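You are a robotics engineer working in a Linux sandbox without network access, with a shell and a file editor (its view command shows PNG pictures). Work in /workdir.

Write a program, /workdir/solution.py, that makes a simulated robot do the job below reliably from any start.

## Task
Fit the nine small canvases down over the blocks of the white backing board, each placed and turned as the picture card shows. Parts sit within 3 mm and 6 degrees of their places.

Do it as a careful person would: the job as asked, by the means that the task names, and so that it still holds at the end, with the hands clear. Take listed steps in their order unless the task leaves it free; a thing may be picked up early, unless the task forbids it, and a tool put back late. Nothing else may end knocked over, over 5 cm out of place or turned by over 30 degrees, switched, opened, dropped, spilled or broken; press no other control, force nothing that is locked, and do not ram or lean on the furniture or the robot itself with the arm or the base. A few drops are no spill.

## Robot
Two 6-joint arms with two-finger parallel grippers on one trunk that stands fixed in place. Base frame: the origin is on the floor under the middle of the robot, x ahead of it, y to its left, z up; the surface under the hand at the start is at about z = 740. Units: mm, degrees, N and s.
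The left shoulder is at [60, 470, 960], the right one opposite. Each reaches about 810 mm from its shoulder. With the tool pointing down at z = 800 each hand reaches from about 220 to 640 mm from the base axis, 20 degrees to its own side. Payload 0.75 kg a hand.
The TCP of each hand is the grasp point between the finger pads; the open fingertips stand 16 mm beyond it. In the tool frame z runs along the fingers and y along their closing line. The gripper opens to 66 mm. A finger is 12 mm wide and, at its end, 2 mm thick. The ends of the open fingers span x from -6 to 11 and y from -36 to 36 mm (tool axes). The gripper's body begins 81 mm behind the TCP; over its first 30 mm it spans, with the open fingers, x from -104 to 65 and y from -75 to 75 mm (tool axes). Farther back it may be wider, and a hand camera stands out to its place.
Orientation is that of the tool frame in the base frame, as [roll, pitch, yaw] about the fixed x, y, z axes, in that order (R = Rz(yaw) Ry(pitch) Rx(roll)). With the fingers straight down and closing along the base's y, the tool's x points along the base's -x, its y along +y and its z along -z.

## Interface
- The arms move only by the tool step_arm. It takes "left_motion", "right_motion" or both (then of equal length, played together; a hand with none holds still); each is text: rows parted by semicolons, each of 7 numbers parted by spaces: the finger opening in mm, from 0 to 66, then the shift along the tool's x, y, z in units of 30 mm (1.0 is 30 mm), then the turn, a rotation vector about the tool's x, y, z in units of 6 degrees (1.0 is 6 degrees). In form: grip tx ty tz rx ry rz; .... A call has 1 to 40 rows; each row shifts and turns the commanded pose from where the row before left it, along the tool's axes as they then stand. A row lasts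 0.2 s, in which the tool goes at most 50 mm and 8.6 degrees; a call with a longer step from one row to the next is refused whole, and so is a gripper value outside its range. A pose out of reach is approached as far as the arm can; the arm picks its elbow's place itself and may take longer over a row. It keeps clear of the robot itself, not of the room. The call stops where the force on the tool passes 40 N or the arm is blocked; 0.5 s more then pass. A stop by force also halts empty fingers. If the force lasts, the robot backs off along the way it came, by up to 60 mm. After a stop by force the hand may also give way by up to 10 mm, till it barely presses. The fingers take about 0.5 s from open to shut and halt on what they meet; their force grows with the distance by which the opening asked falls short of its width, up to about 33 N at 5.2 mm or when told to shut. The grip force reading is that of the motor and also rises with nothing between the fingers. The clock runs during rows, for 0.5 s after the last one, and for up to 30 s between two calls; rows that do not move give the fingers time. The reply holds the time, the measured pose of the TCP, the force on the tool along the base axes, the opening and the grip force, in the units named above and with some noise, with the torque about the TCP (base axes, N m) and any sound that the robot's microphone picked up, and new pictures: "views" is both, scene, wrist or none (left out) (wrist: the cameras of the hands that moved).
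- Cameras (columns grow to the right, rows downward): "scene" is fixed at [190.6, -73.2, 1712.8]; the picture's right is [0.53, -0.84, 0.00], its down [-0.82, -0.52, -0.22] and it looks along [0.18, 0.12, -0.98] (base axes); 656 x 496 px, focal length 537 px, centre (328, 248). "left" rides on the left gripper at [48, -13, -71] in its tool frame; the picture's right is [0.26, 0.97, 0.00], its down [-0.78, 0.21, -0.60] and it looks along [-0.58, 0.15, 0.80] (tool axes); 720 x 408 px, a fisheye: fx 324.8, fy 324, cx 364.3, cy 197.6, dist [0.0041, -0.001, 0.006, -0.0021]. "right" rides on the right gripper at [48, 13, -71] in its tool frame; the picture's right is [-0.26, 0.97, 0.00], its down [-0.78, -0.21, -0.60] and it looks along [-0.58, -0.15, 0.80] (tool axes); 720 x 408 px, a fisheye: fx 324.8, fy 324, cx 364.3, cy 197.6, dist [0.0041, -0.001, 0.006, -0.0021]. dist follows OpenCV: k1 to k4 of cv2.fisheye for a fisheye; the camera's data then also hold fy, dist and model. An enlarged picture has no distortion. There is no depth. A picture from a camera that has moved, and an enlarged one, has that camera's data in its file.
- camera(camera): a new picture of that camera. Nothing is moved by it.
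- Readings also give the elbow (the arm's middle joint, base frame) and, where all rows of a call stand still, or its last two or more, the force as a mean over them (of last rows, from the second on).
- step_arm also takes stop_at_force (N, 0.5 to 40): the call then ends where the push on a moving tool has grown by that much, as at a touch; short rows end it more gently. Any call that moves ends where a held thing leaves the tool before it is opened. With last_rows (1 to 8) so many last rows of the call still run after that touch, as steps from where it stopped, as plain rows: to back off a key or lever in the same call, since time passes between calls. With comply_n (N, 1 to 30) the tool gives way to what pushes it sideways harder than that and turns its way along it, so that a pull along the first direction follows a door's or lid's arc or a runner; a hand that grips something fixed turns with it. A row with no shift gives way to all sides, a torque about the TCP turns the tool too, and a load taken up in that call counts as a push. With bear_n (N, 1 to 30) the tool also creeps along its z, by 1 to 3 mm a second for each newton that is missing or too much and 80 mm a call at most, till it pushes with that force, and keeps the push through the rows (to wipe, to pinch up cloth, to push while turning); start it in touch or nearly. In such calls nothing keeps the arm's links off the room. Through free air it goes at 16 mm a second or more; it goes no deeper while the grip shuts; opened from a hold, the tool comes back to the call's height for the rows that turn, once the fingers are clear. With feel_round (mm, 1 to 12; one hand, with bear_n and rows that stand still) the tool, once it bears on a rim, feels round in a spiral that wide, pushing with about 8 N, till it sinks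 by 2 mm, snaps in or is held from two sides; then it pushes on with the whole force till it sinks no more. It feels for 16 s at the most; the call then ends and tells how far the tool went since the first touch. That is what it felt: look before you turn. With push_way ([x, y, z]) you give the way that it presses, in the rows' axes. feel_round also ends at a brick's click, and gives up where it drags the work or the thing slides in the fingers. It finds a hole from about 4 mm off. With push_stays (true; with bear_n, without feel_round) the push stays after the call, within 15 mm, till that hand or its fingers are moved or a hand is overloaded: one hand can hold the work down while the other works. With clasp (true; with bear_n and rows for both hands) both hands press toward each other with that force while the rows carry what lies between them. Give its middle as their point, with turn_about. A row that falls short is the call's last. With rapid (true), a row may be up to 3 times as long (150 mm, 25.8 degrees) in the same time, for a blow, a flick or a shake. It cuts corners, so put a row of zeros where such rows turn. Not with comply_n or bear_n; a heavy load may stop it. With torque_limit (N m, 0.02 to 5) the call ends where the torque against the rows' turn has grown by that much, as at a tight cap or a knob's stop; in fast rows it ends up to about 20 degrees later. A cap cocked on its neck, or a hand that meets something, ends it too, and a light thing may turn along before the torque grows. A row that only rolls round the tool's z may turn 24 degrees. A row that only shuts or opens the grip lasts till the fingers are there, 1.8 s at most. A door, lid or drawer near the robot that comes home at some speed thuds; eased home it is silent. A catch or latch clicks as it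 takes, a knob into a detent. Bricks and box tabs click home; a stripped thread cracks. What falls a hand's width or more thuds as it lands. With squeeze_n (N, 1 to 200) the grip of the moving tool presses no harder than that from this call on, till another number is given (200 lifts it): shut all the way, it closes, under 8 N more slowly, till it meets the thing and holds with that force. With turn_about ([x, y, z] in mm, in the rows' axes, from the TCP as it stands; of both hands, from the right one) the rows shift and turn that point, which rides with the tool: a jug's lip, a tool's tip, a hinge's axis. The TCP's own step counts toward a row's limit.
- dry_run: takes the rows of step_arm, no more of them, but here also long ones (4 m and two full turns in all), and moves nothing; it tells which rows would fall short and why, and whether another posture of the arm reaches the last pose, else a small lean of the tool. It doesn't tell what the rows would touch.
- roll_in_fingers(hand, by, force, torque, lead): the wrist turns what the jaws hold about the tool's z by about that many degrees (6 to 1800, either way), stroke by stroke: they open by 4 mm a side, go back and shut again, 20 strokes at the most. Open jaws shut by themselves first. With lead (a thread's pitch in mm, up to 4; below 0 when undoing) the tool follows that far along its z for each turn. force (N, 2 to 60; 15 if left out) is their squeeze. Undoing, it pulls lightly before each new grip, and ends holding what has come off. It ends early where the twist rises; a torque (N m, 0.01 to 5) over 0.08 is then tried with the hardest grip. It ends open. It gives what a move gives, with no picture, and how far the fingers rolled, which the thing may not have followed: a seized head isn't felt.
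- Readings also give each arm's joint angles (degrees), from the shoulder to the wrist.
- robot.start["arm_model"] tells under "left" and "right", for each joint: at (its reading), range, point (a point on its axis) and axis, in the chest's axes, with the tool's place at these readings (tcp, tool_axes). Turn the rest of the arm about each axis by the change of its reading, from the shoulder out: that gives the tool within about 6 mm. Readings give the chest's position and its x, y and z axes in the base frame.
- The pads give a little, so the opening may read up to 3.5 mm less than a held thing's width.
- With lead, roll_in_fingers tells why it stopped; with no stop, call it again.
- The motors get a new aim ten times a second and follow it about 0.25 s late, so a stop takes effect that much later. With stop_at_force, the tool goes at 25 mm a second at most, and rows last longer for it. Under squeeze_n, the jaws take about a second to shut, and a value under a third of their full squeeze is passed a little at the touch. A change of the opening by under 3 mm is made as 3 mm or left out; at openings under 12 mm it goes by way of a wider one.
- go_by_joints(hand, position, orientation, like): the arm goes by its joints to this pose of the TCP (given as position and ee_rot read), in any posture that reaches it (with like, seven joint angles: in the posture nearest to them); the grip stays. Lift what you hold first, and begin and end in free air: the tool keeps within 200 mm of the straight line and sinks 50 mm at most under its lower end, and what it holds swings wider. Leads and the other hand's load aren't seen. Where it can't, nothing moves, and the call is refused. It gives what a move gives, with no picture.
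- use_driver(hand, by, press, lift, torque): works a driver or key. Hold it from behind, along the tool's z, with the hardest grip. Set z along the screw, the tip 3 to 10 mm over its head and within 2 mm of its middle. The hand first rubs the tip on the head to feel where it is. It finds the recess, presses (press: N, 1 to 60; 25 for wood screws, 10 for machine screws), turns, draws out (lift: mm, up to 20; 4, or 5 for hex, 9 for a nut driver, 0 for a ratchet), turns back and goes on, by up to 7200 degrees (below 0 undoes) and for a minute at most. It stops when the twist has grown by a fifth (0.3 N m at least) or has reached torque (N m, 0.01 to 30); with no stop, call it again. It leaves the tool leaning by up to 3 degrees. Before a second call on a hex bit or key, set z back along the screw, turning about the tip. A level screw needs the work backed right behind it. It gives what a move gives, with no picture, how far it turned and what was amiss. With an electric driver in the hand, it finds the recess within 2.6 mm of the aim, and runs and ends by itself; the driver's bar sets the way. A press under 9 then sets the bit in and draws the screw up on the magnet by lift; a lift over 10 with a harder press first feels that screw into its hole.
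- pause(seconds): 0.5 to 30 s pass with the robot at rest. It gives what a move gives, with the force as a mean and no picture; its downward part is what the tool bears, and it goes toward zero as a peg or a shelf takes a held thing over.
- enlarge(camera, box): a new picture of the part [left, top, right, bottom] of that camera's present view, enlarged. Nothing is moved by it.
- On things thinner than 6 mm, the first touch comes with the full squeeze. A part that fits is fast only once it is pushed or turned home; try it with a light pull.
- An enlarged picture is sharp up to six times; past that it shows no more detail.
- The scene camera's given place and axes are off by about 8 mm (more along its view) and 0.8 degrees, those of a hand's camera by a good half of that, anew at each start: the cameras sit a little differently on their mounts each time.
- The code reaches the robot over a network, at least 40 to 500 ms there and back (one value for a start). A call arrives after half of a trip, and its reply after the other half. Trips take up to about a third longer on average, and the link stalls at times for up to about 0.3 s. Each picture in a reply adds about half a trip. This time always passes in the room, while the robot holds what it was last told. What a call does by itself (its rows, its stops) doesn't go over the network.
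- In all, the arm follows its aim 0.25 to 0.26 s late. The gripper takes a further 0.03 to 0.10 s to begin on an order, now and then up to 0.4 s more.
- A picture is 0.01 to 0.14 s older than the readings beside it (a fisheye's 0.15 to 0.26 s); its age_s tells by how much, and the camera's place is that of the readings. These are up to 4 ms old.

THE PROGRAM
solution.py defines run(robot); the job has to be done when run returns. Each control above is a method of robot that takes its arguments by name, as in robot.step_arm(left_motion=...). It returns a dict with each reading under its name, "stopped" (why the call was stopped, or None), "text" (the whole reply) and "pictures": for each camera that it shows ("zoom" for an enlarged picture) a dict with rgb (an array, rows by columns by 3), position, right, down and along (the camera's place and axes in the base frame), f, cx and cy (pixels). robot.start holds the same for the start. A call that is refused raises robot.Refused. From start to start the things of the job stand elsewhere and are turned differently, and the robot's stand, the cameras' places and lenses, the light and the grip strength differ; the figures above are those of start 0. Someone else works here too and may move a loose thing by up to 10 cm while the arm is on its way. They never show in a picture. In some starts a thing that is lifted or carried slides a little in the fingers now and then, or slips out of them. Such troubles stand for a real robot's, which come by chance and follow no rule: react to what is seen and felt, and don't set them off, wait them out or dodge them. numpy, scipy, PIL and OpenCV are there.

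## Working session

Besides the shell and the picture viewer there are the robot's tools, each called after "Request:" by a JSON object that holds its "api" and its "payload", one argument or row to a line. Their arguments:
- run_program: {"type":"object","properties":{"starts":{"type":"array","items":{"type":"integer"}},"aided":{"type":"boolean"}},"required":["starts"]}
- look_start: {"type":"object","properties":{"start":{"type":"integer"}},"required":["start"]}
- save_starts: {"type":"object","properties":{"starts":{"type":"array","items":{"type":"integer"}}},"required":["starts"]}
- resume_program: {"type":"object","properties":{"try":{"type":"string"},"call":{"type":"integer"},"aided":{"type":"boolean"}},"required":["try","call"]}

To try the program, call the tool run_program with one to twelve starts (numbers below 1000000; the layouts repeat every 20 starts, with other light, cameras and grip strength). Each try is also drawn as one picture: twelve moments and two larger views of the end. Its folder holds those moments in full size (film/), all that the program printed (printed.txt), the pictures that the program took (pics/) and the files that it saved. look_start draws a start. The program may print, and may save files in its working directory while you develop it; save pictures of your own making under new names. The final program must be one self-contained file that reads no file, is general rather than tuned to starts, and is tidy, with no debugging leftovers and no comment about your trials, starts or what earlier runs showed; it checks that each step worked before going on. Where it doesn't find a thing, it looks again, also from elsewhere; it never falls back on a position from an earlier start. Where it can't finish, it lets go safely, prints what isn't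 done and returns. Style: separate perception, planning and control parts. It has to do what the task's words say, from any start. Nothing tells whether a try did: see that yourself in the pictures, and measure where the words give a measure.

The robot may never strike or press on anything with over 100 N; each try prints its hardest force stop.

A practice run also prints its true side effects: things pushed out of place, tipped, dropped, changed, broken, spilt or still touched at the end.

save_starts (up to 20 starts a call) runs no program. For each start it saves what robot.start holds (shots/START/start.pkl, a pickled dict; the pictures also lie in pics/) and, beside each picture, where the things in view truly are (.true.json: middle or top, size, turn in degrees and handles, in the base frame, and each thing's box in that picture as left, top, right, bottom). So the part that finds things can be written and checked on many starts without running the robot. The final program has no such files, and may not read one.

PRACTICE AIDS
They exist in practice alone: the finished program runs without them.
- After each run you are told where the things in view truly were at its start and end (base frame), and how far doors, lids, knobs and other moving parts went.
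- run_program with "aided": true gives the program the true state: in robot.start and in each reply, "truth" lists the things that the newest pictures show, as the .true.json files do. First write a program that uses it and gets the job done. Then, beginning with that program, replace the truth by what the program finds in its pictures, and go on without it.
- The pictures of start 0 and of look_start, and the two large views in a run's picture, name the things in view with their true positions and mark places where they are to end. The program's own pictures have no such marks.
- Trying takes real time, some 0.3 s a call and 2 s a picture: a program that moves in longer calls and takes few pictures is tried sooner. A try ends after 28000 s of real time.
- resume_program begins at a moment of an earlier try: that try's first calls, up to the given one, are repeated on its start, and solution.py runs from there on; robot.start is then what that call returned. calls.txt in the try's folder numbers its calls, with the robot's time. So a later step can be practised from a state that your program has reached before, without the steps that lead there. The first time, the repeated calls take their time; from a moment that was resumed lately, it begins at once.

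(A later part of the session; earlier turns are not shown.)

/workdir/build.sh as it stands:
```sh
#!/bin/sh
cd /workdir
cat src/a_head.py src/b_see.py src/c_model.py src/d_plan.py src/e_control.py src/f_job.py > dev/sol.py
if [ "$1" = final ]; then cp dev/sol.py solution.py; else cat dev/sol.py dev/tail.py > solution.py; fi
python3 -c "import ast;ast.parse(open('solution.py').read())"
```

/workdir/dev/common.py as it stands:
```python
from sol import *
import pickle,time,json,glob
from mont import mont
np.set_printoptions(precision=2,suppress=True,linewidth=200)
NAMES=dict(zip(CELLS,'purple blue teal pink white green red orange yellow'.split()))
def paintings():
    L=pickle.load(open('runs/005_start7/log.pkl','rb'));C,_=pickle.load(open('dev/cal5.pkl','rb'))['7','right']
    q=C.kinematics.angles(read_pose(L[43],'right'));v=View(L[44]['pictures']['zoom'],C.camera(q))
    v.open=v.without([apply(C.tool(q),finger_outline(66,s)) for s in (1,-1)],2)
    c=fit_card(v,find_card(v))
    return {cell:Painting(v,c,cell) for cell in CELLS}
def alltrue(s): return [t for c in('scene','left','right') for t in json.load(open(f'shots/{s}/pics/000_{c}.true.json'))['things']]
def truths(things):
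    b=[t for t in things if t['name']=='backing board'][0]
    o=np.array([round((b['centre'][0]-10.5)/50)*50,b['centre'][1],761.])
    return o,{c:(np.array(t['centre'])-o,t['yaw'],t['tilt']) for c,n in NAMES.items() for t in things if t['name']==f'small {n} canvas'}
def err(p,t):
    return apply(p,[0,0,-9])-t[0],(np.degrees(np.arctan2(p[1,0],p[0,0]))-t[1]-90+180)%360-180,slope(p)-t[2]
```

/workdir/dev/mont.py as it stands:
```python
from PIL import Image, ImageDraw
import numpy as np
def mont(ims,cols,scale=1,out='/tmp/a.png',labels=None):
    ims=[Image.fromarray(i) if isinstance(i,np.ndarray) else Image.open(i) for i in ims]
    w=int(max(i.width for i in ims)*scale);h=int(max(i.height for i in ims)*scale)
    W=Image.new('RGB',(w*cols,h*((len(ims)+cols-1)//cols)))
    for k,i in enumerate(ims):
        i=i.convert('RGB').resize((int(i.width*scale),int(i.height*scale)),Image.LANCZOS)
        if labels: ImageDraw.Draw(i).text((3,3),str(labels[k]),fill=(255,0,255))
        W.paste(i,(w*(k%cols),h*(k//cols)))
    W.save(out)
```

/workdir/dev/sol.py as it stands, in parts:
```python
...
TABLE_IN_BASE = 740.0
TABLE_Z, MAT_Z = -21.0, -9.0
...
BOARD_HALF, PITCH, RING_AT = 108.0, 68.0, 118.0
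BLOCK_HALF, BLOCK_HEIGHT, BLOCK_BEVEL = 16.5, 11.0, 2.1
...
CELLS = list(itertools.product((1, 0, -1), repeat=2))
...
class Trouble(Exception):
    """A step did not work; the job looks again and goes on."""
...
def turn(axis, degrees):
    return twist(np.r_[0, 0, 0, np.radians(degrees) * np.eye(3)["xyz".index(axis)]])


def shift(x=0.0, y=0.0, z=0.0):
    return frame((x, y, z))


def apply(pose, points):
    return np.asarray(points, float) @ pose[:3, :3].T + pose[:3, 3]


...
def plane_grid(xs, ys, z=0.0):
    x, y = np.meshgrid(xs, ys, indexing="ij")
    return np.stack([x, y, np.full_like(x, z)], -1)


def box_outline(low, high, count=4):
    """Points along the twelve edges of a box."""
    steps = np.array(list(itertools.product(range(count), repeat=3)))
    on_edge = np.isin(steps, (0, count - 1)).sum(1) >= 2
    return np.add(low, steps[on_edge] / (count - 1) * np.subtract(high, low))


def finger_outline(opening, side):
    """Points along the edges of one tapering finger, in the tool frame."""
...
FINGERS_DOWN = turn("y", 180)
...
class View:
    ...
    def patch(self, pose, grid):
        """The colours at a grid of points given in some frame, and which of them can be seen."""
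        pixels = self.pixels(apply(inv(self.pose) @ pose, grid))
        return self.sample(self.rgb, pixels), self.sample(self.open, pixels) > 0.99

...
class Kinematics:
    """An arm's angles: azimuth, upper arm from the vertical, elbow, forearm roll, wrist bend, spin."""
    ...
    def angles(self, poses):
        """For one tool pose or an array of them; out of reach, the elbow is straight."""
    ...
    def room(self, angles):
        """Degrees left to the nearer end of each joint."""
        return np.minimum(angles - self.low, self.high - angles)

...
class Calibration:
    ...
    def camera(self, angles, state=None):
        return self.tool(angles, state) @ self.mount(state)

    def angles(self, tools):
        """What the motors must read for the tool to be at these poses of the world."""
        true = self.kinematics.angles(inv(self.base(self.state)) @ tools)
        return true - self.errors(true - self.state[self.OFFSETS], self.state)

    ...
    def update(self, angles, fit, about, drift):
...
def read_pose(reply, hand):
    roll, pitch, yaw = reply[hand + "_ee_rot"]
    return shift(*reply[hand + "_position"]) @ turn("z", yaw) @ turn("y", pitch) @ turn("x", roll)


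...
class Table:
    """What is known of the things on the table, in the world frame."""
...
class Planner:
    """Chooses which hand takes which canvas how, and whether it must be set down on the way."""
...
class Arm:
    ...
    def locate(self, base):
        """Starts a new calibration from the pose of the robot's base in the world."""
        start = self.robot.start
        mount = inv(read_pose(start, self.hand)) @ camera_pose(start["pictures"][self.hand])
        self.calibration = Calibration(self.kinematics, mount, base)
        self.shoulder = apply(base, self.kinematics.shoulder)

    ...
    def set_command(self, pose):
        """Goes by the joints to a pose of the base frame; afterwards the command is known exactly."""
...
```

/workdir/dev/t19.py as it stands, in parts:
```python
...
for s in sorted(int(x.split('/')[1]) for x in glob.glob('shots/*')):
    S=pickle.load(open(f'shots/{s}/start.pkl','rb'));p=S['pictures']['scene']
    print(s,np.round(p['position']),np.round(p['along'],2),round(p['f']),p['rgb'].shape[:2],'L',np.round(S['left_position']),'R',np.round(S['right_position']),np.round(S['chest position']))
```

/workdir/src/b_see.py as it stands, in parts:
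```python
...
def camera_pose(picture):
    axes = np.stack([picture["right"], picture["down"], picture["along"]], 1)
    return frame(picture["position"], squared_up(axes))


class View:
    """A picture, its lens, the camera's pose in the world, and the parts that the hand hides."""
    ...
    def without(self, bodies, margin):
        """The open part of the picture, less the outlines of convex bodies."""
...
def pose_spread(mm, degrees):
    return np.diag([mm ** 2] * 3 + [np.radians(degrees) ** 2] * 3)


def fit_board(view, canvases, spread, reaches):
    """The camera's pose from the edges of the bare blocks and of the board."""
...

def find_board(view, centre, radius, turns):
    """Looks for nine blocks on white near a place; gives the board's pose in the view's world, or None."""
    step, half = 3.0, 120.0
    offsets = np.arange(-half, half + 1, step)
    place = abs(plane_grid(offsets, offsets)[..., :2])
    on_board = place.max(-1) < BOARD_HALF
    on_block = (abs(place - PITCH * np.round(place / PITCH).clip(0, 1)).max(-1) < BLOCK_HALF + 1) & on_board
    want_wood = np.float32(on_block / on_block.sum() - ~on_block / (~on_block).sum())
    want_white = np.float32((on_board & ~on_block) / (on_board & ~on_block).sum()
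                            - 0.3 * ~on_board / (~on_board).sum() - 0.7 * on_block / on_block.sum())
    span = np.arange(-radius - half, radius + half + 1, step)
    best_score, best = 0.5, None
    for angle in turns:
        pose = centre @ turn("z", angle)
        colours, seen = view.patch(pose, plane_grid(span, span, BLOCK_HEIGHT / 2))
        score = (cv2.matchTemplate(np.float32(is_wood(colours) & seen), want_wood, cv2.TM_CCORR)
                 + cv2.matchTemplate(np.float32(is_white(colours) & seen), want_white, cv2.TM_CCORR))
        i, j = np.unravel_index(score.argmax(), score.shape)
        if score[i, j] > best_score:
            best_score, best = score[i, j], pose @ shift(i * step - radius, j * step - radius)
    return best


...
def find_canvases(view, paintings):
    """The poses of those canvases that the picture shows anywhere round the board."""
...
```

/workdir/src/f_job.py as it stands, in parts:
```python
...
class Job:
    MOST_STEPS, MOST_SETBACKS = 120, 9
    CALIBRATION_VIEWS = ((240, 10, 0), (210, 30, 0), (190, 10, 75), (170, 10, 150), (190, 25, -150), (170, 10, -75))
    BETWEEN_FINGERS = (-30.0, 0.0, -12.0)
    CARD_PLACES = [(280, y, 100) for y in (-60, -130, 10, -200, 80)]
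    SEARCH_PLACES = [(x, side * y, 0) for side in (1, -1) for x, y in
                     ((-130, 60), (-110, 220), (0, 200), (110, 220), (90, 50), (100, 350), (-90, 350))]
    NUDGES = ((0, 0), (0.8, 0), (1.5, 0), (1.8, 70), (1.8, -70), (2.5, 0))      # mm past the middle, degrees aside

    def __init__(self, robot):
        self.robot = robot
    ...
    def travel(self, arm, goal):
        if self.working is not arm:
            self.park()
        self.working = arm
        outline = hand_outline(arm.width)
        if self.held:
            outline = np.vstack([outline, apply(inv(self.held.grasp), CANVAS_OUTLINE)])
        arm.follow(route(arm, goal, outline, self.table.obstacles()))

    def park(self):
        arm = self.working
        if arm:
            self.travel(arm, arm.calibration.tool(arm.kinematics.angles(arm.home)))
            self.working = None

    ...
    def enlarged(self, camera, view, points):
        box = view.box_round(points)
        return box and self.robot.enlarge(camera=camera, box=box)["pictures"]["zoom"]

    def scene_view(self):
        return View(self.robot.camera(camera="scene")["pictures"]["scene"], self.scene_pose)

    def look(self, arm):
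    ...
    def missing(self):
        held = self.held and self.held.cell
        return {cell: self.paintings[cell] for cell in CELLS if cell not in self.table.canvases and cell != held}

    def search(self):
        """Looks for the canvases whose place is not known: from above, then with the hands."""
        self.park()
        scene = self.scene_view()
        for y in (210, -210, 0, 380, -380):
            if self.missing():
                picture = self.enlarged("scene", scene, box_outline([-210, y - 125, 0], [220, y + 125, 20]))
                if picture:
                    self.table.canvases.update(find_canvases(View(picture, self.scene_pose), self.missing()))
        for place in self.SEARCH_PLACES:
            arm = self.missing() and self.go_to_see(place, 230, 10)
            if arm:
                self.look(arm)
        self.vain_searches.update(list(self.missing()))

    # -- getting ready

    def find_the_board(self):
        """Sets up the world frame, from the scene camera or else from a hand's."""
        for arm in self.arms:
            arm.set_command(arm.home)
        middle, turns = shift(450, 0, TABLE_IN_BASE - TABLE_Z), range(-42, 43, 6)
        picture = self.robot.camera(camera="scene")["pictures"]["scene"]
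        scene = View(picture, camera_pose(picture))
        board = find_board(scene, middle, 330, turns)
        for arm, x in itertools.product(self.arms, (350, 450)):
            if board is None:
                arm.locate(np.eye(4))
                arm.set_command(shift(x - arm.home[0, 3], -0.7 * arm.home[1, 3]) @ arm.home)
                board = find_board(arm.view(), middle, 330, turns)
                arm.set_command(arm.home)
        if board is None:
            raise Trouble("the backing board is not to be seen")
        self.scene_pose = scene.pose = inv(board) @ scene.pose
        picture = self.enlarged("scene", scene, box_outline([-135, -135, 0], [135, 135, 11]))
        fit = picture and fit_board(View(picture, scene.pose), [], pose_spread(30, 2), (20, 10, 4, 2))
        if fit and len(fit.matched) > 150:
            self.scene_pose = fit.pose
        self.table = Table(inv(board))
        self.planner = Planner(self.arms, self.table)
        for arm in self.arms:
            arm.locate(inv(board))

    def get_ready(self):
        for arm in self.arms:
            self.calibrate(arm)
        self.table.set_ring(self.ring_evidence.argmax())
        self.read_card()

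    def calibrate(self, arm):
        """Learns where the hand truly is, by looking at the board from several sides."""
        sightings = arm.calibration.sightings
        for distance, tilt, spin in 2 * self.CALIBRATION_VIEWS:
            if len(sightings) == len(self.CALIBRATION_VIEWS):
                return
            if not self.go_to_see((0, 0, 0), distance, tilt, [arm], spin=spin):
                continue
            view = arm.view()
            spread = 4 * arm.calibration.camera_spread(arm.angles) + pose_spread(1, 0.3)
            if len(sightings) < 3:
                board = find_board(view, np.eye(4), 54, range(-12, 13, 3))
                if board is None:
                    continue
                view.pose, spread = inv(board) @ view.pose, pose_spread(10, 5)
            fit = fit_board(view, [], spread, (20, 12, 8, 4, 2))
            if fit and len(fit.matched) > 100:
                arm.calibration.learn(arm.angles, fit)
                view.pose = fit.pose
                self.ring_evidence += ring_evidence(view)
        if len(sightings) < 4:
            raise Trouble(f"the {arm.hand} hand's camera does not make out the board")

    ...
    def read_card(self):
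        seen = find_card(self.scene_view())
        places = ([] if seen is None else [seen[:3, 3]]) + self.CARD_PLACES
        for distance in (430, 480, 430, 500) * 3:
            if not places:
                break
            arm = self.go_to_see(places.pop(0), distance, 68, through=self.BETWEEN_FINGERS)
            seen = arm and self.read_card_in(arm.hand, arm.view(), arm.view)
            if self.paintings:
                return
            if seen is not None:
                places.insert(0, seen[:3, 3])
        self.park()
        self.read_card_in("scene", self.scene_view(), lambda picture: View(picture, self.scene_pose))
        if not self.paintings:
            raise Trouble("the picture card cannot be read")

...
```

```bash
cd /workdir && python3 - <<'E'
def sub(path, old, new):
    s=open(path).read(); assert s.count(old)==1,(path,old,s.count(old)); open(path,'w').write(s.replace(old,new))
sub('src/b_see.py','''def find_board(view, centre''','''def spans_board(fit):
    """Whether a fit has blocks in every row and column, so that it cannot be off by one."""
    if fit is None or len(fit.matched) < 100:
        return False
    edge_points = (abs(fit.matched[:, None, :2] - PITCH * np.array(CELLS)).max(-1) < BLOCK_HALF + 1).sum(0)
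    blocks = edge_points.reshape(3, 3) >= 12
    return blocks.any(0).all() and blocks.any(1).all()


def find_board(view, centre''')
P='src/f_job.py'
s=open(P).read()
a=s.index('    def find_the_board'); b=s.index('    def get_ready')
s=s[:a]+'''    def find_the_board(self):
        """Sets up the world frame, from the scene camera or else from a hand's."""
        for arm in self.arms:
            arm.set_command(arm.home)
        base = self.base_from_scene()
        for x, arm in itertools.product((330, 260, 400), self.arms):
            if base is None:
                base = self.base_from_hand(arm, x)
        if base is None:
            raise Trouble("the backing board is not to be seen")
        self.table = Table(base)
        self.planner = Planner(self.arms, self.table)
        for arm in self.arms:
            arm.locate(base)

    def base_from_scene(self):
        """The pose of the robot's base in the world, or None. Only a scene camera that sees the board is used later."""
        picture = self.robot.camera(camera="scene")["pictures"]["scene"]
        scene = View(picture, camera_pose(picture))
        board = find_board(scene, *self.BOARD_RANGE)
        if board is None:
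            return None
        scene.pose = inv(board) @ scene.pose
        picture = self.enlarged("scene", scene, box_outline([-135, -135, 0], [135, 135, BLOCK_HEIGHT]))
        fit = picture and fit_board(View(picture, scene.pose), [], pose_spread(30, 2), (20, 10, 4, 2))
        if not spans_board(fit):
            return None
        self.scene_pose = fit.pose
        return inv(board)

    def base_from_hand(self, arm, x):
        arm.locate(np.eye(4))
        arm.set_command(shift(x - arm.home[0, 3], -0.8 * arm.home[1, 3]) @ arm.home)
        view = arm.view()
        arm.set_command(arm.home)
        board = find_board(view, *self.BOARD_RANGE)
        if board is None:
            return None
        view.pose = inv(board) @ view.pose
        return inv(board) if spans_board(fit_board(view, [], pose_spread(20, 5), (12, 8, 4, 2))) else None

'''+s[b:]
open(P,'w').write(s)
sub(P,'''    CALIBRATION_VIEWS''' + ' = ','''    BOARD_RANGE = shift(450, 0, TABLE_IN_BASE - TABLE_Z), 330, range(-42, 43, 6)
    CALIBRATION_VIEWS = ''')
sub(P,'find_board(view, np.eye(4), 54, range(-12, 13, 3))','find_board(view, np.eye(4), 90, range(-15, 16, 3))')
sub(P,'            if fit and len(fit.matched) > 100:\n','            if spans_board(fit):\n')
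sub(P,'''        self.park()
        scene = self.scene_view()
        for y in (210, -210, 0, 380, -380):
            if self.missing():
                picture = self.enlarged("scene", scene, box_outline([-210, y - 125, 0], [220, y + 125, 20]))
                if picture:
                    self.table.canvases.update(find_canvases(View(picture, self.scene_pose), self.missing()))
        for place in self.SEARCH_PLACES:
''','''        if self.scene_pose is not None:
            self.search_from_above()
        for place in self.SEARCH_PLACES:
''')
sub(P,'''    # -- getting ready
''','''    def search_from_above(self):
        self.park()
        scene = self.scene_view()
        for y in (210, -210, 0, 380, -380):
            strip = box_outline([-210, y - 125, 0], [220, y + 125, 20])
            picture = self.missing() and self.enlarged("scene", scene, strip)
            if picture:
                self.table.canvases.update(find_canvases(View(picture, self.scene_pose), self.missing()))

    # -- getting ready
''')
sub(P,'''    def scene_view(self):
        return View(self.robot.camera(camera="scene")["pictures"]["scene"], self.scene_pose)
''','''    def scene_view(self, picture=None):
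        picture = picture or self.robot.camera(camera="scene")["pictures"]["scene"]
        return View(picture, self.table.base @ camera_pose(picture) if self.scene_pose is None else self.scene_pose)
''')
sub(P,'find_canvases(View(picture, self.scene_pose), self.missing())','find_canvases(self.scene_view(picture), self.missing())')
sub(P,'self.scene_view(), lambda picture: View(picture, self.scene_pose))','self.scene_view(), self.scene_view)')
sub(P,'''        """The pose of the robot's base in the world, or None. Only a scene camera that sees the board is used later."""''','''        """The pose of the robot's base in the world, or None; also notes where the scene camera truly is."""''')
E
./build.sh; cat > dev/t20.py <<'E'
from common import *
for s in sorted(int(x.split('/')[1]) for x in glob.glob('shots/*')):
    S=pickle.load(open(f'shots/{s}/start.pkl','rb'))
    try:o=truths(alltrue(s))[0]
    except IndexError:o={4:[500,0,761],13:[500,-100,761]}.get(s%20,[500,0,0])
    out=[]
    for c in('left','right'):
        p=S['pictures'][c];v=View(p,camera_pose(p))
        v.open=v.without([apply(read_pose(S,c),finger_outline(66,k)) for k in(1,-1)],2)
        b=find_board(v,*Job.BOARD_RANGE)
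        if b is not None:
            v.pose=inv(b)@v.pose;f=fit_board(v, [], pose_spread(20, 5), (12, 8, 4, 2))
        out.append('-' if b is None else f"{(b[:2,3]-o[:2]).round().astype(int)} {f and len(f.matched)} {'OK' if spans_board(f) else 'no'}")
    print(s,out,end='; ' if s%2==0 else '\n')
E
python3 dev/t20.py
```

```text
0 ['[  5 -23] 237 no', '[  8 -11] 408 OK']; 1 ['[119  19] 161 no', '[-16  -5] 322 OK']
2 ['[-78 -16] 180 no', '[ 0 -1] 443 OK']; 3 ['[-75   1] 215 no', '[  3 -13] 418 OK']
4 ['-', '[ 28 -15] 357 no']; 5 ['[-90   8] 234 no', '[9 2] 379 OK']
6 ['[-143   -3] 168 no', '[  1 -12] 359 no']; 7 ['[11 23] 433 OK', '[-12  13] 374 OK']
8 ['-', '[ 14 -22] 397 OK']; 9 ['[ 0 14] 368 OK', '[-9 -1] 471 OK']
10 ['[ 3 -3] 272 no', '[-15  12] 375 OK']; 11 ['-', '[ -8 -12] 315 OK']
12 ['[ 1 21] 280 no', '[-137   -6] 180 no']; 13 ['-', '[ 7 -2] 568 OK']
14 ['[-4 -4] 275 OK', '[ -6 -14] 296 no']; 15 ['[-81  17] 223 no', '[ 6 -7] 432 OK']
16 ['[-9 -5] 373 OK', '[ 6 -8] 384 OK']; 17 ['[-2 27] 299 OK', '[-12  -7] 330 OK']
18 ['[-7 26] 324 OK', '[  3 -21] 480 OK']; 19 ['-', '[  2 -18] 399 OK']
20 ['[ 68 -23] 170 no', '[  8 -14] 313 OK']; 21 ['[-4 19] 399 OK', '[-13 -17] 450 OK']
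24 ['[-71  -2] 156 no', '[19 -9] 381 OK']; 26 ['[-83   0] 269 no', '[  1 -15] 322 no']; 33 ['-', '[-65   1] 284 no']
37 ['[-65  12] 202 no', '[-19 -82] 288 no']
40 ['[-16 -20] 424 OK', '[  2 -11] 406 OK']; 41 ['[ 2 28] 314 OK', '[-16  -5] 343 OK']
44 ['[-62  -9] 218 no', '[ 13 -18] 260 OK']; 46 ['[-143    6] 177 no', '[-11  -9] 355 no']; 53 ['-', '[ -2 -62] 324 no']
57 ['[-128   15] 168 no', '[-18 -12] 263 OK']
60 ['[ 68 -14] 335 no', '[ -1 -14] 384 OK']; 66 ['[-11   0] 306 OK', '[ -5 -12] 396 OK']; 80 ['[ -1 -29] 316 OK', '[  8 -14] 405 OK']; 86 ['-', '[ 1 -3] 233 OK']; 
```

```bash
cd /workdir && cat > dev/t21.py <<'E'
from common import *
S=pickle.load(open(f'shots/6/start.pkl','rb'))
p=S['pictures']['left'];M=inv(read_pose(S,'left'))@camera_pose(p);K=Kinematics(S,'left')
for x in (300,350,400,450):
  for y in (84,0):
    for lean in (0,15,30):
        T=shift(x,y,1000)@turn('y',-lean)@FINGERS_DOWN
        v=View(p,T@M);v.open=v.without([apply(T,finger_outline(66,k)) for k in(1,-1)],2)
        g=plane_grid(np.arange(-100,101,10.),np.arange(-100,101,10.))
        print(x,y,lean,round(K.room(K.angles(T)).min()),[round(v.patch(shift(bx,by,761),g)[1].mean()*100) for bx in(400,500) for by in(-100,0,100)])
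E
python3 dev/t21.py
```

```text
300 84 0 40 [49, 73, 98, 10, 56, 99]
300 84 15 50 [61, 71, 90, 44, 72, 100]
300 84 30 53 [37, 45, 58, 84, 91, 98]
300 0 0 18 [70, 95, 87, 49, 95, 87]
300 0 15 30 [70, 87, 94, 68, 98, 92]
300 0 30 40 [43, 56, 76, 89, 97, 100]
350 84 0 37 [51, 69, 93, 28, 63, 98]
350 84 15 49 [49, 55, 67, 62, 80, 100]
350 84 30 51 [14, 21, 34, 61, 69, 82]
350 0 0 -4 [67, 90, 90, 58, 95, 86]
350 0 15 20 [54, 65, 83, 79, 98, 93]
350 0 30 34 [19, 32, 52, 67, 79, 93]
400 84 0 25 [51, 58, 72, 49, 73, 98]
400 84 15 40 [25, 31, 43, 61, 71, 90]
400 84 30 50 [0, 2, 11, 37, 45, 58]
400 0 0 -16 [57, 70, 84, 70, 95, 87]
400 0 15 1 [30, 41, 59, 70, 87, 94]
400 0 30 24 [1, 9, 28, 43, 56, 76]
450 84 0 1 [32, 38, 49, 51, 69, 93]
450 84 15 27 [2, 7, 19, 49, 55, 67]
450 84 30 43 [0, 0, 0, 14, 21, 34]
450 0 0 -16 [37, 47, 64, 67, 90, 90]
450 0 15 -16 [6, 17, 35, 54, 65, 83]
450 0 30 8 [0, 0, 9, 19, 32, 52]
```

```bash
cd /workdir && python3 - <<'E'
def sub(path, old, new):
    s=open(path).read(); assert s.count(old)==1,(path,old,s.count(old)); open(path,'w').write(s.replace(old,new))
P='src/f_job.py'
sub(P,'''        for x, arm in itertools.product((330, 260, 400), self.arms):
            if base is None:
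                base = self.base_from_hand(arm, x)''','''        for lean, arm in itertools.product((15, 28, 2), self.arms):
            if base is None:
                base = self.base_from_hand(arm, lean)''')
sub(P,'def base_from_hand(self, arm, x):','def base_from_hand(self, arm, lean):')
sub(P,'arm.set_command(shift(x - arm.home[0, 3], -0.8 * arm.home[1, 3]) @ arm.home)','arm.set_command(shift(305, arm.home[1, 3] / 10, arm.home[2, 3]) @ turn("y", -lean) @ FINGERS_DOWN)')
E
./build.sh
```

```text
(no output)
```

Request:
{"api": "run_program", "payload": {
  "starts": [6,4,13,7,1,2]
}}

```text
start 6: the program ran to its end; ended at 765 s after 401 calls; force stops 0; side effects: none; picture: runs/013_start6/film.png
truly, at the start (base frame, mm): small purple canvas middle [486.0, -264.0, 761.0], turned -63.0 degrees; small blue canvas middle [372.0, 252.0, 761.0], turned 99.0 degrees; small teal canvas middle [527.0, 286.0, 761.0], turned -57.0 degrees; small pink canvas middle [398.0, -219.0, 761.0], turned -29.0 degrees; small white canvas middle [600.0, 255.0, 761.0], turned 0.0 degrees; small green canvas middle [400.0, 172.0, 761.0], turned 3.0 degrees; small red canvas middle [524.0, -182.0, 761.0], turned 110.0 degrees; small orange canvas middle [629.0, -223.0, 761.0], turned -88.0 degrees; small yellow canvas middle [675.0, 280.0, 757.0], turned 51.0 degrees; thin pin middle [386.0, 385.0, 774.0], turned 90.0 degrees; thick pin middle [424.0, 386.0, 774.0], turned 90.0 degrees; backing board middle [510.0, 0.0, 762.0], turned -90.0 degrees; thick pin middle [465.0, 386.0, 774.0], turned 90.0 degrees; blue lesson board middle [500.0, 0.0, 749.0], turned -90.0 degrees; thick pin middle [385.0, 424.0, 774.0], turned 90.0 degrees; thin pin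 middle [466.0, 425.0, 774.0], turned 90.0 degrees
truly, at the end (base frame, mm): small blue canvas middle [568.0, 0.0, 770.0], turned -90.0 degrees; small teal canvas middle [568.0, -68.0, 770.0], turned -90.0 degrees; small white canvas middle [500.0, -1.0, 770.0], turned -90.0 degrees; small green canvas middle [499.0, -69.0, 770.0], turned -90.0 degrees; small red canvas middle [431.0, 68.0, 770.0], turned -90.0 degrees; small orange canvas middle [432.0, 0.0, 770.0], turned -90.0 degrees; small yellow canvas middle [432.0, -68.0, 770.0], turned -90.0 degrees; thin pin middle [386.0, 385.0, 774.0], turned 90.0 degrees; thick pin middle [385.0, 424.0, 774.0], turned 90.0 degrees; thick pin middle [424.0, 386.0, 774.0], turned 90.0 degrees; guide peg middle [424.0, 425.0, 765.0], turned 90.0 degrees; thin pin middle [466.0, 425.0, 774.0], turned 90.0 degrees; thick pin middle [465.0, 386.0, 774.0], turned 90.0 degrees; pin block middle [445.0, 405.0, 753.0], turned -90.0 degrees; folded paint shirt middle [480.0, -434.0, 771.0], turned -89.0 degrees; thin pin middle [505.0, 426.0, 774.0], turned 90.0 degrees
Setback: the canvas is not where it was seen
All nine canvases are fitted.

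start 4: the program ran to its end; ended at 624 s after 321 calls; force stops 0; side effects: none; picture: runs/013_start4/film.png
truly, at the start (base frame, mm): small purple canvas middle [424.0, -275.0, 761.0], turned 84.0 degrees; small blue canvas middle [374.0, 304.0, 760.0], turned -115.0 degrees; small teal canvas middle [506.0, 316.0, 757.0], turned 101.0 degrees; small pink canvas middle [400.0, -172.0, 761.0], turned -93.0 degrees; small white canvas middle [629.0, 232.0, 761.0], turned -121.0 degrees; small green canvas middle [423.0, 163.0, 761.0], turned -22.0 degrees; small red canvas middle [482.0, -180.0, 761.0], turned -86.0 degrees; small orange canvas middle [557.0, -162.0, 761.0], turned 95.0 degrees; small yellow canvas middle [559.0, 151.0, 761.0], turned 90.0 degrees; thin pin middle [386.0, 385.0, 774.0], turned 90.0 degrees; thick pin middle [424.0, 385.0, 774.0], turned 90.0 degrees; thick pin middle [465.0, 386.0, 774.0], turned 90.0 degrees; thick pin middle [385.0, 424.0, 774.0], turned 90.0 degrees; thin pin middle [466.0, 425.0, 774.0], turned 90.0 degrees; guide peg middle [424.0, 425.0, 765.0], turned 90.0 degrees; pin block middle [445.0, 405.0, 753.0], turned -90.0 degrees
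truly, at the end (base frame, mm): small purple canvas middle [569.0, 68.0, 770.0], turned -90.0 degrees; small blue canvas middle [569.0, 0.0, 770.0], turned -90.0 degrees; small teal canvas middle [569.0, -67.0, 770.0], turned -90.0 degrees; small pink canvas middle [500.0, 69.0, 770.0], turned -90.0 degrees; small white canvas middle [500.0, 1.0, 770.0], turned -90.0 degrees; small green canvas middle [501.0, -67.0, 770.0], turned -90.0 degrees; small red canvas middle [432.0, 69.0, 770.0], turned -90.0 degrees; small orange canvas middle [433.0, 1.0, 770.0], turned -90.0 degrees; small yellow canvas middle [433.0, -67.0, 770.0], turned -90.0 degrees; thin pin middle [386.0, 385.0, 774.0], turned 90.0 degrees; thick pin middle [385.0, 424.0, 774.0], turned 90.0 degrees; thick pin middle [424.0, 385.0, 774.0], turned 90.0 degrees; guide peg middle [424.0, 425.0, 765.0], turned 90.0 degrees; thin pin middle [466.0, 425.0, 774.0], turned 90.0 degrees; thick pin middle [465.0, 386.0, 774.0], turned 90.0 degrees; pin block middle [445.0, 405.0, 753.0], turned -90.0 degrees
All nine canvases are fitted.

start 13: the program ran to its end; ended at 647 s after 349 calls; force stops 0; side effects: none; picture: runs/013_start13/film.png
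truly, at the start (base frame, mm): small purple canvas middle [564.0, -311.0, 761.0], turned 154.0 degrees; small blue canvas middle [626.0, 115.0, 761.0], turned 112.0 degrees; small teal canvas middle [635.0, 198.0, 761.0], turned -136.0 degrees; small pink canvas middle [469.0, -272.0, 761.0], turned -113.0 degrees; small white canvas middle [502.0, 73.0, 761.0], turned -78.0 degrees; small green canvas middle [365.0, 67.0, 761.0], turned 150.0 degrees; small red canvas middle [380.0, -302.0, 761.0], turned 53.0 degrees; small orange canvas middle [658.0, -329.0, 761.0], turned -134.0 degrees; small yellow canvas middle [513.0, 192.0, 761.0], turned -102.0 degrees; thin pin middle [386.0, 285.0, 774.0], turned 90.0 degrees; thick pin middle [424.0, 285.0, 774.0], turned 90.0 degrees; thick pin middle [465.0, 286.0, 774.0], turned 90.0 degrees; thick pin middle [385.0, 324.0, 774.0], turned 90.0 degrees; thin pin middle [466.0, 325.0, 774.0], turned 90.0 degrees; guide peg middle [424.0, 325.0, 765.0], turned 90.0 degrees; pin block middle [445.0, 305.0, 753.0], turned -90.0 degrees
truly, at the end (base frame, mm): small purple canvas middle [569.0, -31.0, 770.0], turned -90.0 degrees; small blue canvas middle [569.0, -99.0, 770.0], turned -90.0 degrees; small teal canvas middle [569.0, -168.0, 770.0], turned -90.0 degrees; small pink canvas middle [501.0, -31.0, 770.0], turned -90.0 degrees; small white canvas middle [501.0, -100.0, 770.0], turned -90.0 degrees; small green canvas middle [502.0, -167.0, 770.0], turned -90.0 degrees; small red canvas middle [433.0, -31.0, 770.0], turned -90.0 degrees; small orange canvas middle [433.0, -99.0, 770.0], turned -90.0 degrees; small yellow canvas middle [433.0, -167.0, 770.0], turned -90.0 degrees; thick pin middle [385.0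, 324.0, 774.0], turned 90.0 degrees; thin pin middle [386.0, 285.0, 774.0], turned 90.0 degrees; guide peg middle [424.0, 325.0, 765.0], turned 90.0 degrees; thick pin middle [424.0, 285.0, 774.0], turned 90.0 degrees; thin pin middle [466.0, 325.0, 774.0], turned 90.0 degrees; comb handle middle [382.0, 580.0, 772.0], turned -90.0 degrees; thick pin middle [465.0, 286.0, 774.0], turned 90.0 degrees
Setback: the canvas lies differently than planned for
Setback: the canvas is not where it was seen
All nine canvases are fitted.

start 7: the program ran to its end; ended at 579 s after 340 calls; force stops 0; side effects: none; picture: runs/013_start7/film.png
truly, at the start (base frame, mm): small purple canvas middle [512.0, -255.0, 761.0], turned -67.0 degrees; small blue canvas middle [433.0, 315.0, 757.0], turned 93.0 degrees; small teal canvas middle [483.0, 174.0, 761.0], turned -61.0 degrees; small pink canvas middle [300.0, -172.0, 761.0], turned -93.0 degrees; small white canvas middle [303.0, 310.0, 758.0], turned -158.0 degrees; small green canvas middle [335.0, 205.0, 761.0], turned -39.0 degrees; small red canvas middle [307.0, -241.0, 761.0], turned 75.0 degrees; small orange canvas middle [424.0, -220.0, 761.0], turned 28.0 degrees; small yellow canvas middle [557.0, 158.0, 761.0], turned -178.0 degrees; backing board middle [410.0, 0.0, 762.0], turned -90.0 degrees; blue lesson board middle [400.0, 0.0, 749.0], turned -90.0 degrees; thin pin middle [286.0, 385.0, 774.0], turned 90.0 degrees; thick pin middle [324.0, 386.0, 774.0], turned 90.0 degrees; thick pin middle [365.0, 386.0, 774.0], turned 90.0 degrees; thin pin middle [366.0, 425.0, 774.0], turned 90.0 degrees; thick pin middle [285.0, 424.0, 774.0], turned 90.0 degrees
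truly, at the end (base frame, mm): small purple canvas middle [468.0, 69.0, 770.0], turned -90.0 degrees; small blue canvas middle [469.0, 0.0, 770.0], turned -91.0 degrees; small teal canvas middle [468.0, -68.0, 770.0], turned -90.0 degrees; small pink canvas middle [401.0, 69.0, 770.0], turned -90.0 degrees; small white canvas middle [401.0, 0.0, 770.0], turned -90.0 degrees; small green canvas middle [401.0, -68.0, 770.0], turned -90.0 degrees; small red canvas middle [333.0, 69.0, 770.0], turned -90.0 degrees; small orange canvas middle [332.0, 1.0, 770.0], turned -90.0 degrees; small yellow canvas middle [333.0, -68.0, 770.0], turned -90.0 degrees; thin pin middle [286.0, 385.0, 774.0], turned 90.0 degrees; thick pin middle [324.0, 386.0, 774.0], turned 90.0 degrees; thin pin middle [366.0, 425.0, 774.0], turned 90.0 degrees; thick pin middle [365.0, 386.0, 774.0], turned 90.0 degrees; thin pin middle [405.0, 426.0, 774.0], turned 90.0 degrees; folded paint shirt middle [380.0, -435.0, 771.0], turned -89.0 degrees; pin block middle [345.0, 405.0, 753.0], turned -90.0 degrees
Setback: the canvas did not go all the way down
Setback: the left arm stopped: stopped in row 9 (left hand): the held thing left the tool; the commanded pose is now the measured one
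All nine canvases are fitted.

start 1: the program ran to its end; ended at 470 s after 265 calls; force stops 0; side effects: none; picture: runs/013_start1/film.png
truly, at the start (base frame, mm): small purple canvas middle [389.0, -171.0, 761.0], turned 135.0 degrees; small blue canvas middle [333.0, 346.0, 761.0], turned -131.0 degrees; small teal canvas middle [555.0, 249.0, 761.0], turned -52.0 degrees; small pink canvas middle [290.0, -142.0, 761.0], turned 16.0 degrees; small white canvas middle [440.0, 321.0, 761.0], turned 73.0 degrees; small green canvas middle [313.0, 261.0, 761.0], turned 79.0 degrees; small red canvas middle [544.0, -215.0, 761.0], turned -94.0 degrees; small orange canvas middle [519.0, -106.0, 761.0], turned 58.0 degrees; small yellow canvas middle [573.0, 363.0, 756.0], turned 83.0 degrees; thick pin middle [365.0, 436.0, 774.0], turned 90.0 degrees; thin pin middle [405.0, 476.0, 774.0], turned 90.0 degrees; thin pin middle [366.0, 475.0, 774.0], turned 90.0 degrees; thick pin middle [324.0, 435.0, 774.0], turned 90.0 degrees; thin pin middle [286.0, 435.0, 774.0], turned 90.0 degrees; clamp knob middle [485.0, 455.0, 749.0], turned 90.0 degrees; backing board middle [411.0, 50.0, 762.0], turned -90.0 degrees
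truly, at the end (base frame, mm): small purple canvas middle [470.0, 117.0, 770.0], turned -90.0 degrees; small blue canvas middle [469.0, 49.0, 770.0], turned -90.0 degrees; small teal canvas middle [469.0, -19.0, 770.0], turned -90.0 degrees; small pink canvas middle [401.0, 118.0, 770.0], turned -90.0 degrees; small white canvas middle [401.0, 49.0, 770.0], turned -90.0 degrees; small green canvas middle [401.0, -19.0, 770.0], turned -90.0 degrees; small red canvas middle [333.0, 117.0, 770.0], turned -90.0 degrees; small orange canvas middle [333.0, 50.0, 770.0], turned -90.0 degrees; small yellow canvas middle [333.0, -19.0, 770.0], turned -90.0 degrees; thin pin middle [286.0, 435.0, 774.0], turned 90.0 degrees; thick pin middle [285.0, 474.0, 774.0], turned 90.0 degrees; thick pin middle [324.0, 435.0, 774.0], turned 90.0 degrees; thick pin middle [365.0, 436.0, 774.0], turned 90.0 degrees; thin pin middle [366.0, 475.0, 774.0], turned 90.0 degrees; guide peg middle [324.0, 475.0, 765.0], turned 90.0 degrees; thin pin middle [405.0, 476.0, 774.0], turned 90.0 degrees
Setback: the canvas is not where it was seen
All nine canvases are fitted.

start 2: the program ran to its end; ended at 533 s after 343 calls; force stops 0; side effects: none; picture: runs/013_start2/film.png
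truly, at the start (base frame, mm): small purple canvas middle [518.0, -285.0, 761.0], turned -17.0 degrees; small blue canvas middle [338.0, 226.0, 761.0], turned -121.0 degrees; small teal canvas middle [416.0, 110.0, 761.0], turned -177.0 degrees; small pink canvas middle [320.0, -223.0, 761.0], turned -22.0 degrees; small white canvas middle [597.0, 256.0, 758.0], turned -48.0 degrees; small green canvas middle [466.0, 176.0, 761.0], turned 96.0 degrees; small red canvas middle [350.0, -305.0, 761.0], turned 89.0 degrees; small orange canvas middle [614.0, -235.0, 760.0], turned -82.0 degrees; small yellow canvas middle [493.0, 264.0, 757.0], turned 78.0 degrees; thin pin middle [336.0, 335.0, 774.0], turned 90.0 degrees; thick pin middle [374.0, 335.0, 774.0], turned 90.0 degrees; thick pin middle [415.0, 336.0, 774.0], turned 90.0 degrees; thick pin middle [335.0, 374.0, 774.0], turned 90.0 degrees; backing board middle [460.0, -50.0, 762.0], turned -90.0 degrees; thin pin middle [416.0, 375.0, 774.0], turned 90.0 degrees; guide peg middle [374.0, 375.0, 765.0], turned 90.0 degrees
truly, at the end (base frame, mm): small purple canvas middle [518.0, 18.0, 770.0], turned -90.0 degrees; small blue canvas middle [519.0, -49.0, 770.0], turned -90.0 degrees; small teal canvas middle [519.0, -117.0, 770.0], turned -90.0 degrees; small pink canvas middle [451.0, 18.0, 770.0], turned -90.0 degrees; small white canvas middle [451.0, -50.0, 770.0], turned -90.0 degrees; small green canvas middle [451.0, -117.0, 770.0], turned -90.0 degrees; small red canvas middle [383.0, 18.0, 770.0], turned -90.0 degrees; small orange canvas middle [383.0, -50.0, 770.0], turned -90.0 degrees; small yellow canvas middle [383.0, -118.0, 770.0], turned -90.0 degrees; thin pin middle [336.0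, 335.0, 774.0], turned 90.0 degrees; thick pin middle [374.0, 335.0, 774.0], turned 90.0 degrees; guide peg middle [374.0, 375.0, 765.0], turned 90.0 degrees; thin pin middle [416.0, 375.0, 774.0], turned 90.0 degrees; thick pin middle [415.0, 336.0, 774.0], turned 90.0 degrees; folded paint shirt middle [430.0, -485.0, 771.0], turned -89.0 degrees; pin block middle [395.0, 355.0, 753.0], turned -90.0 degrees
Setback: the canvas did not go all the way down
Setback: the canvas did not go all the way down
Setback: the canvas did not go all the way down
Setback: the canvas did not go over its block
All nine canvases are fitted.
```

```bash
cd /workdir; ls -la --time-style=full-iso runs/012*/{solution.py,log.txt} | cut -c40-
```

```text
ls: cannot access 'runs/012*/solution.py': No such file or directory
ls: cannot access 'runs/012*/log.txt': No such file or directory
```

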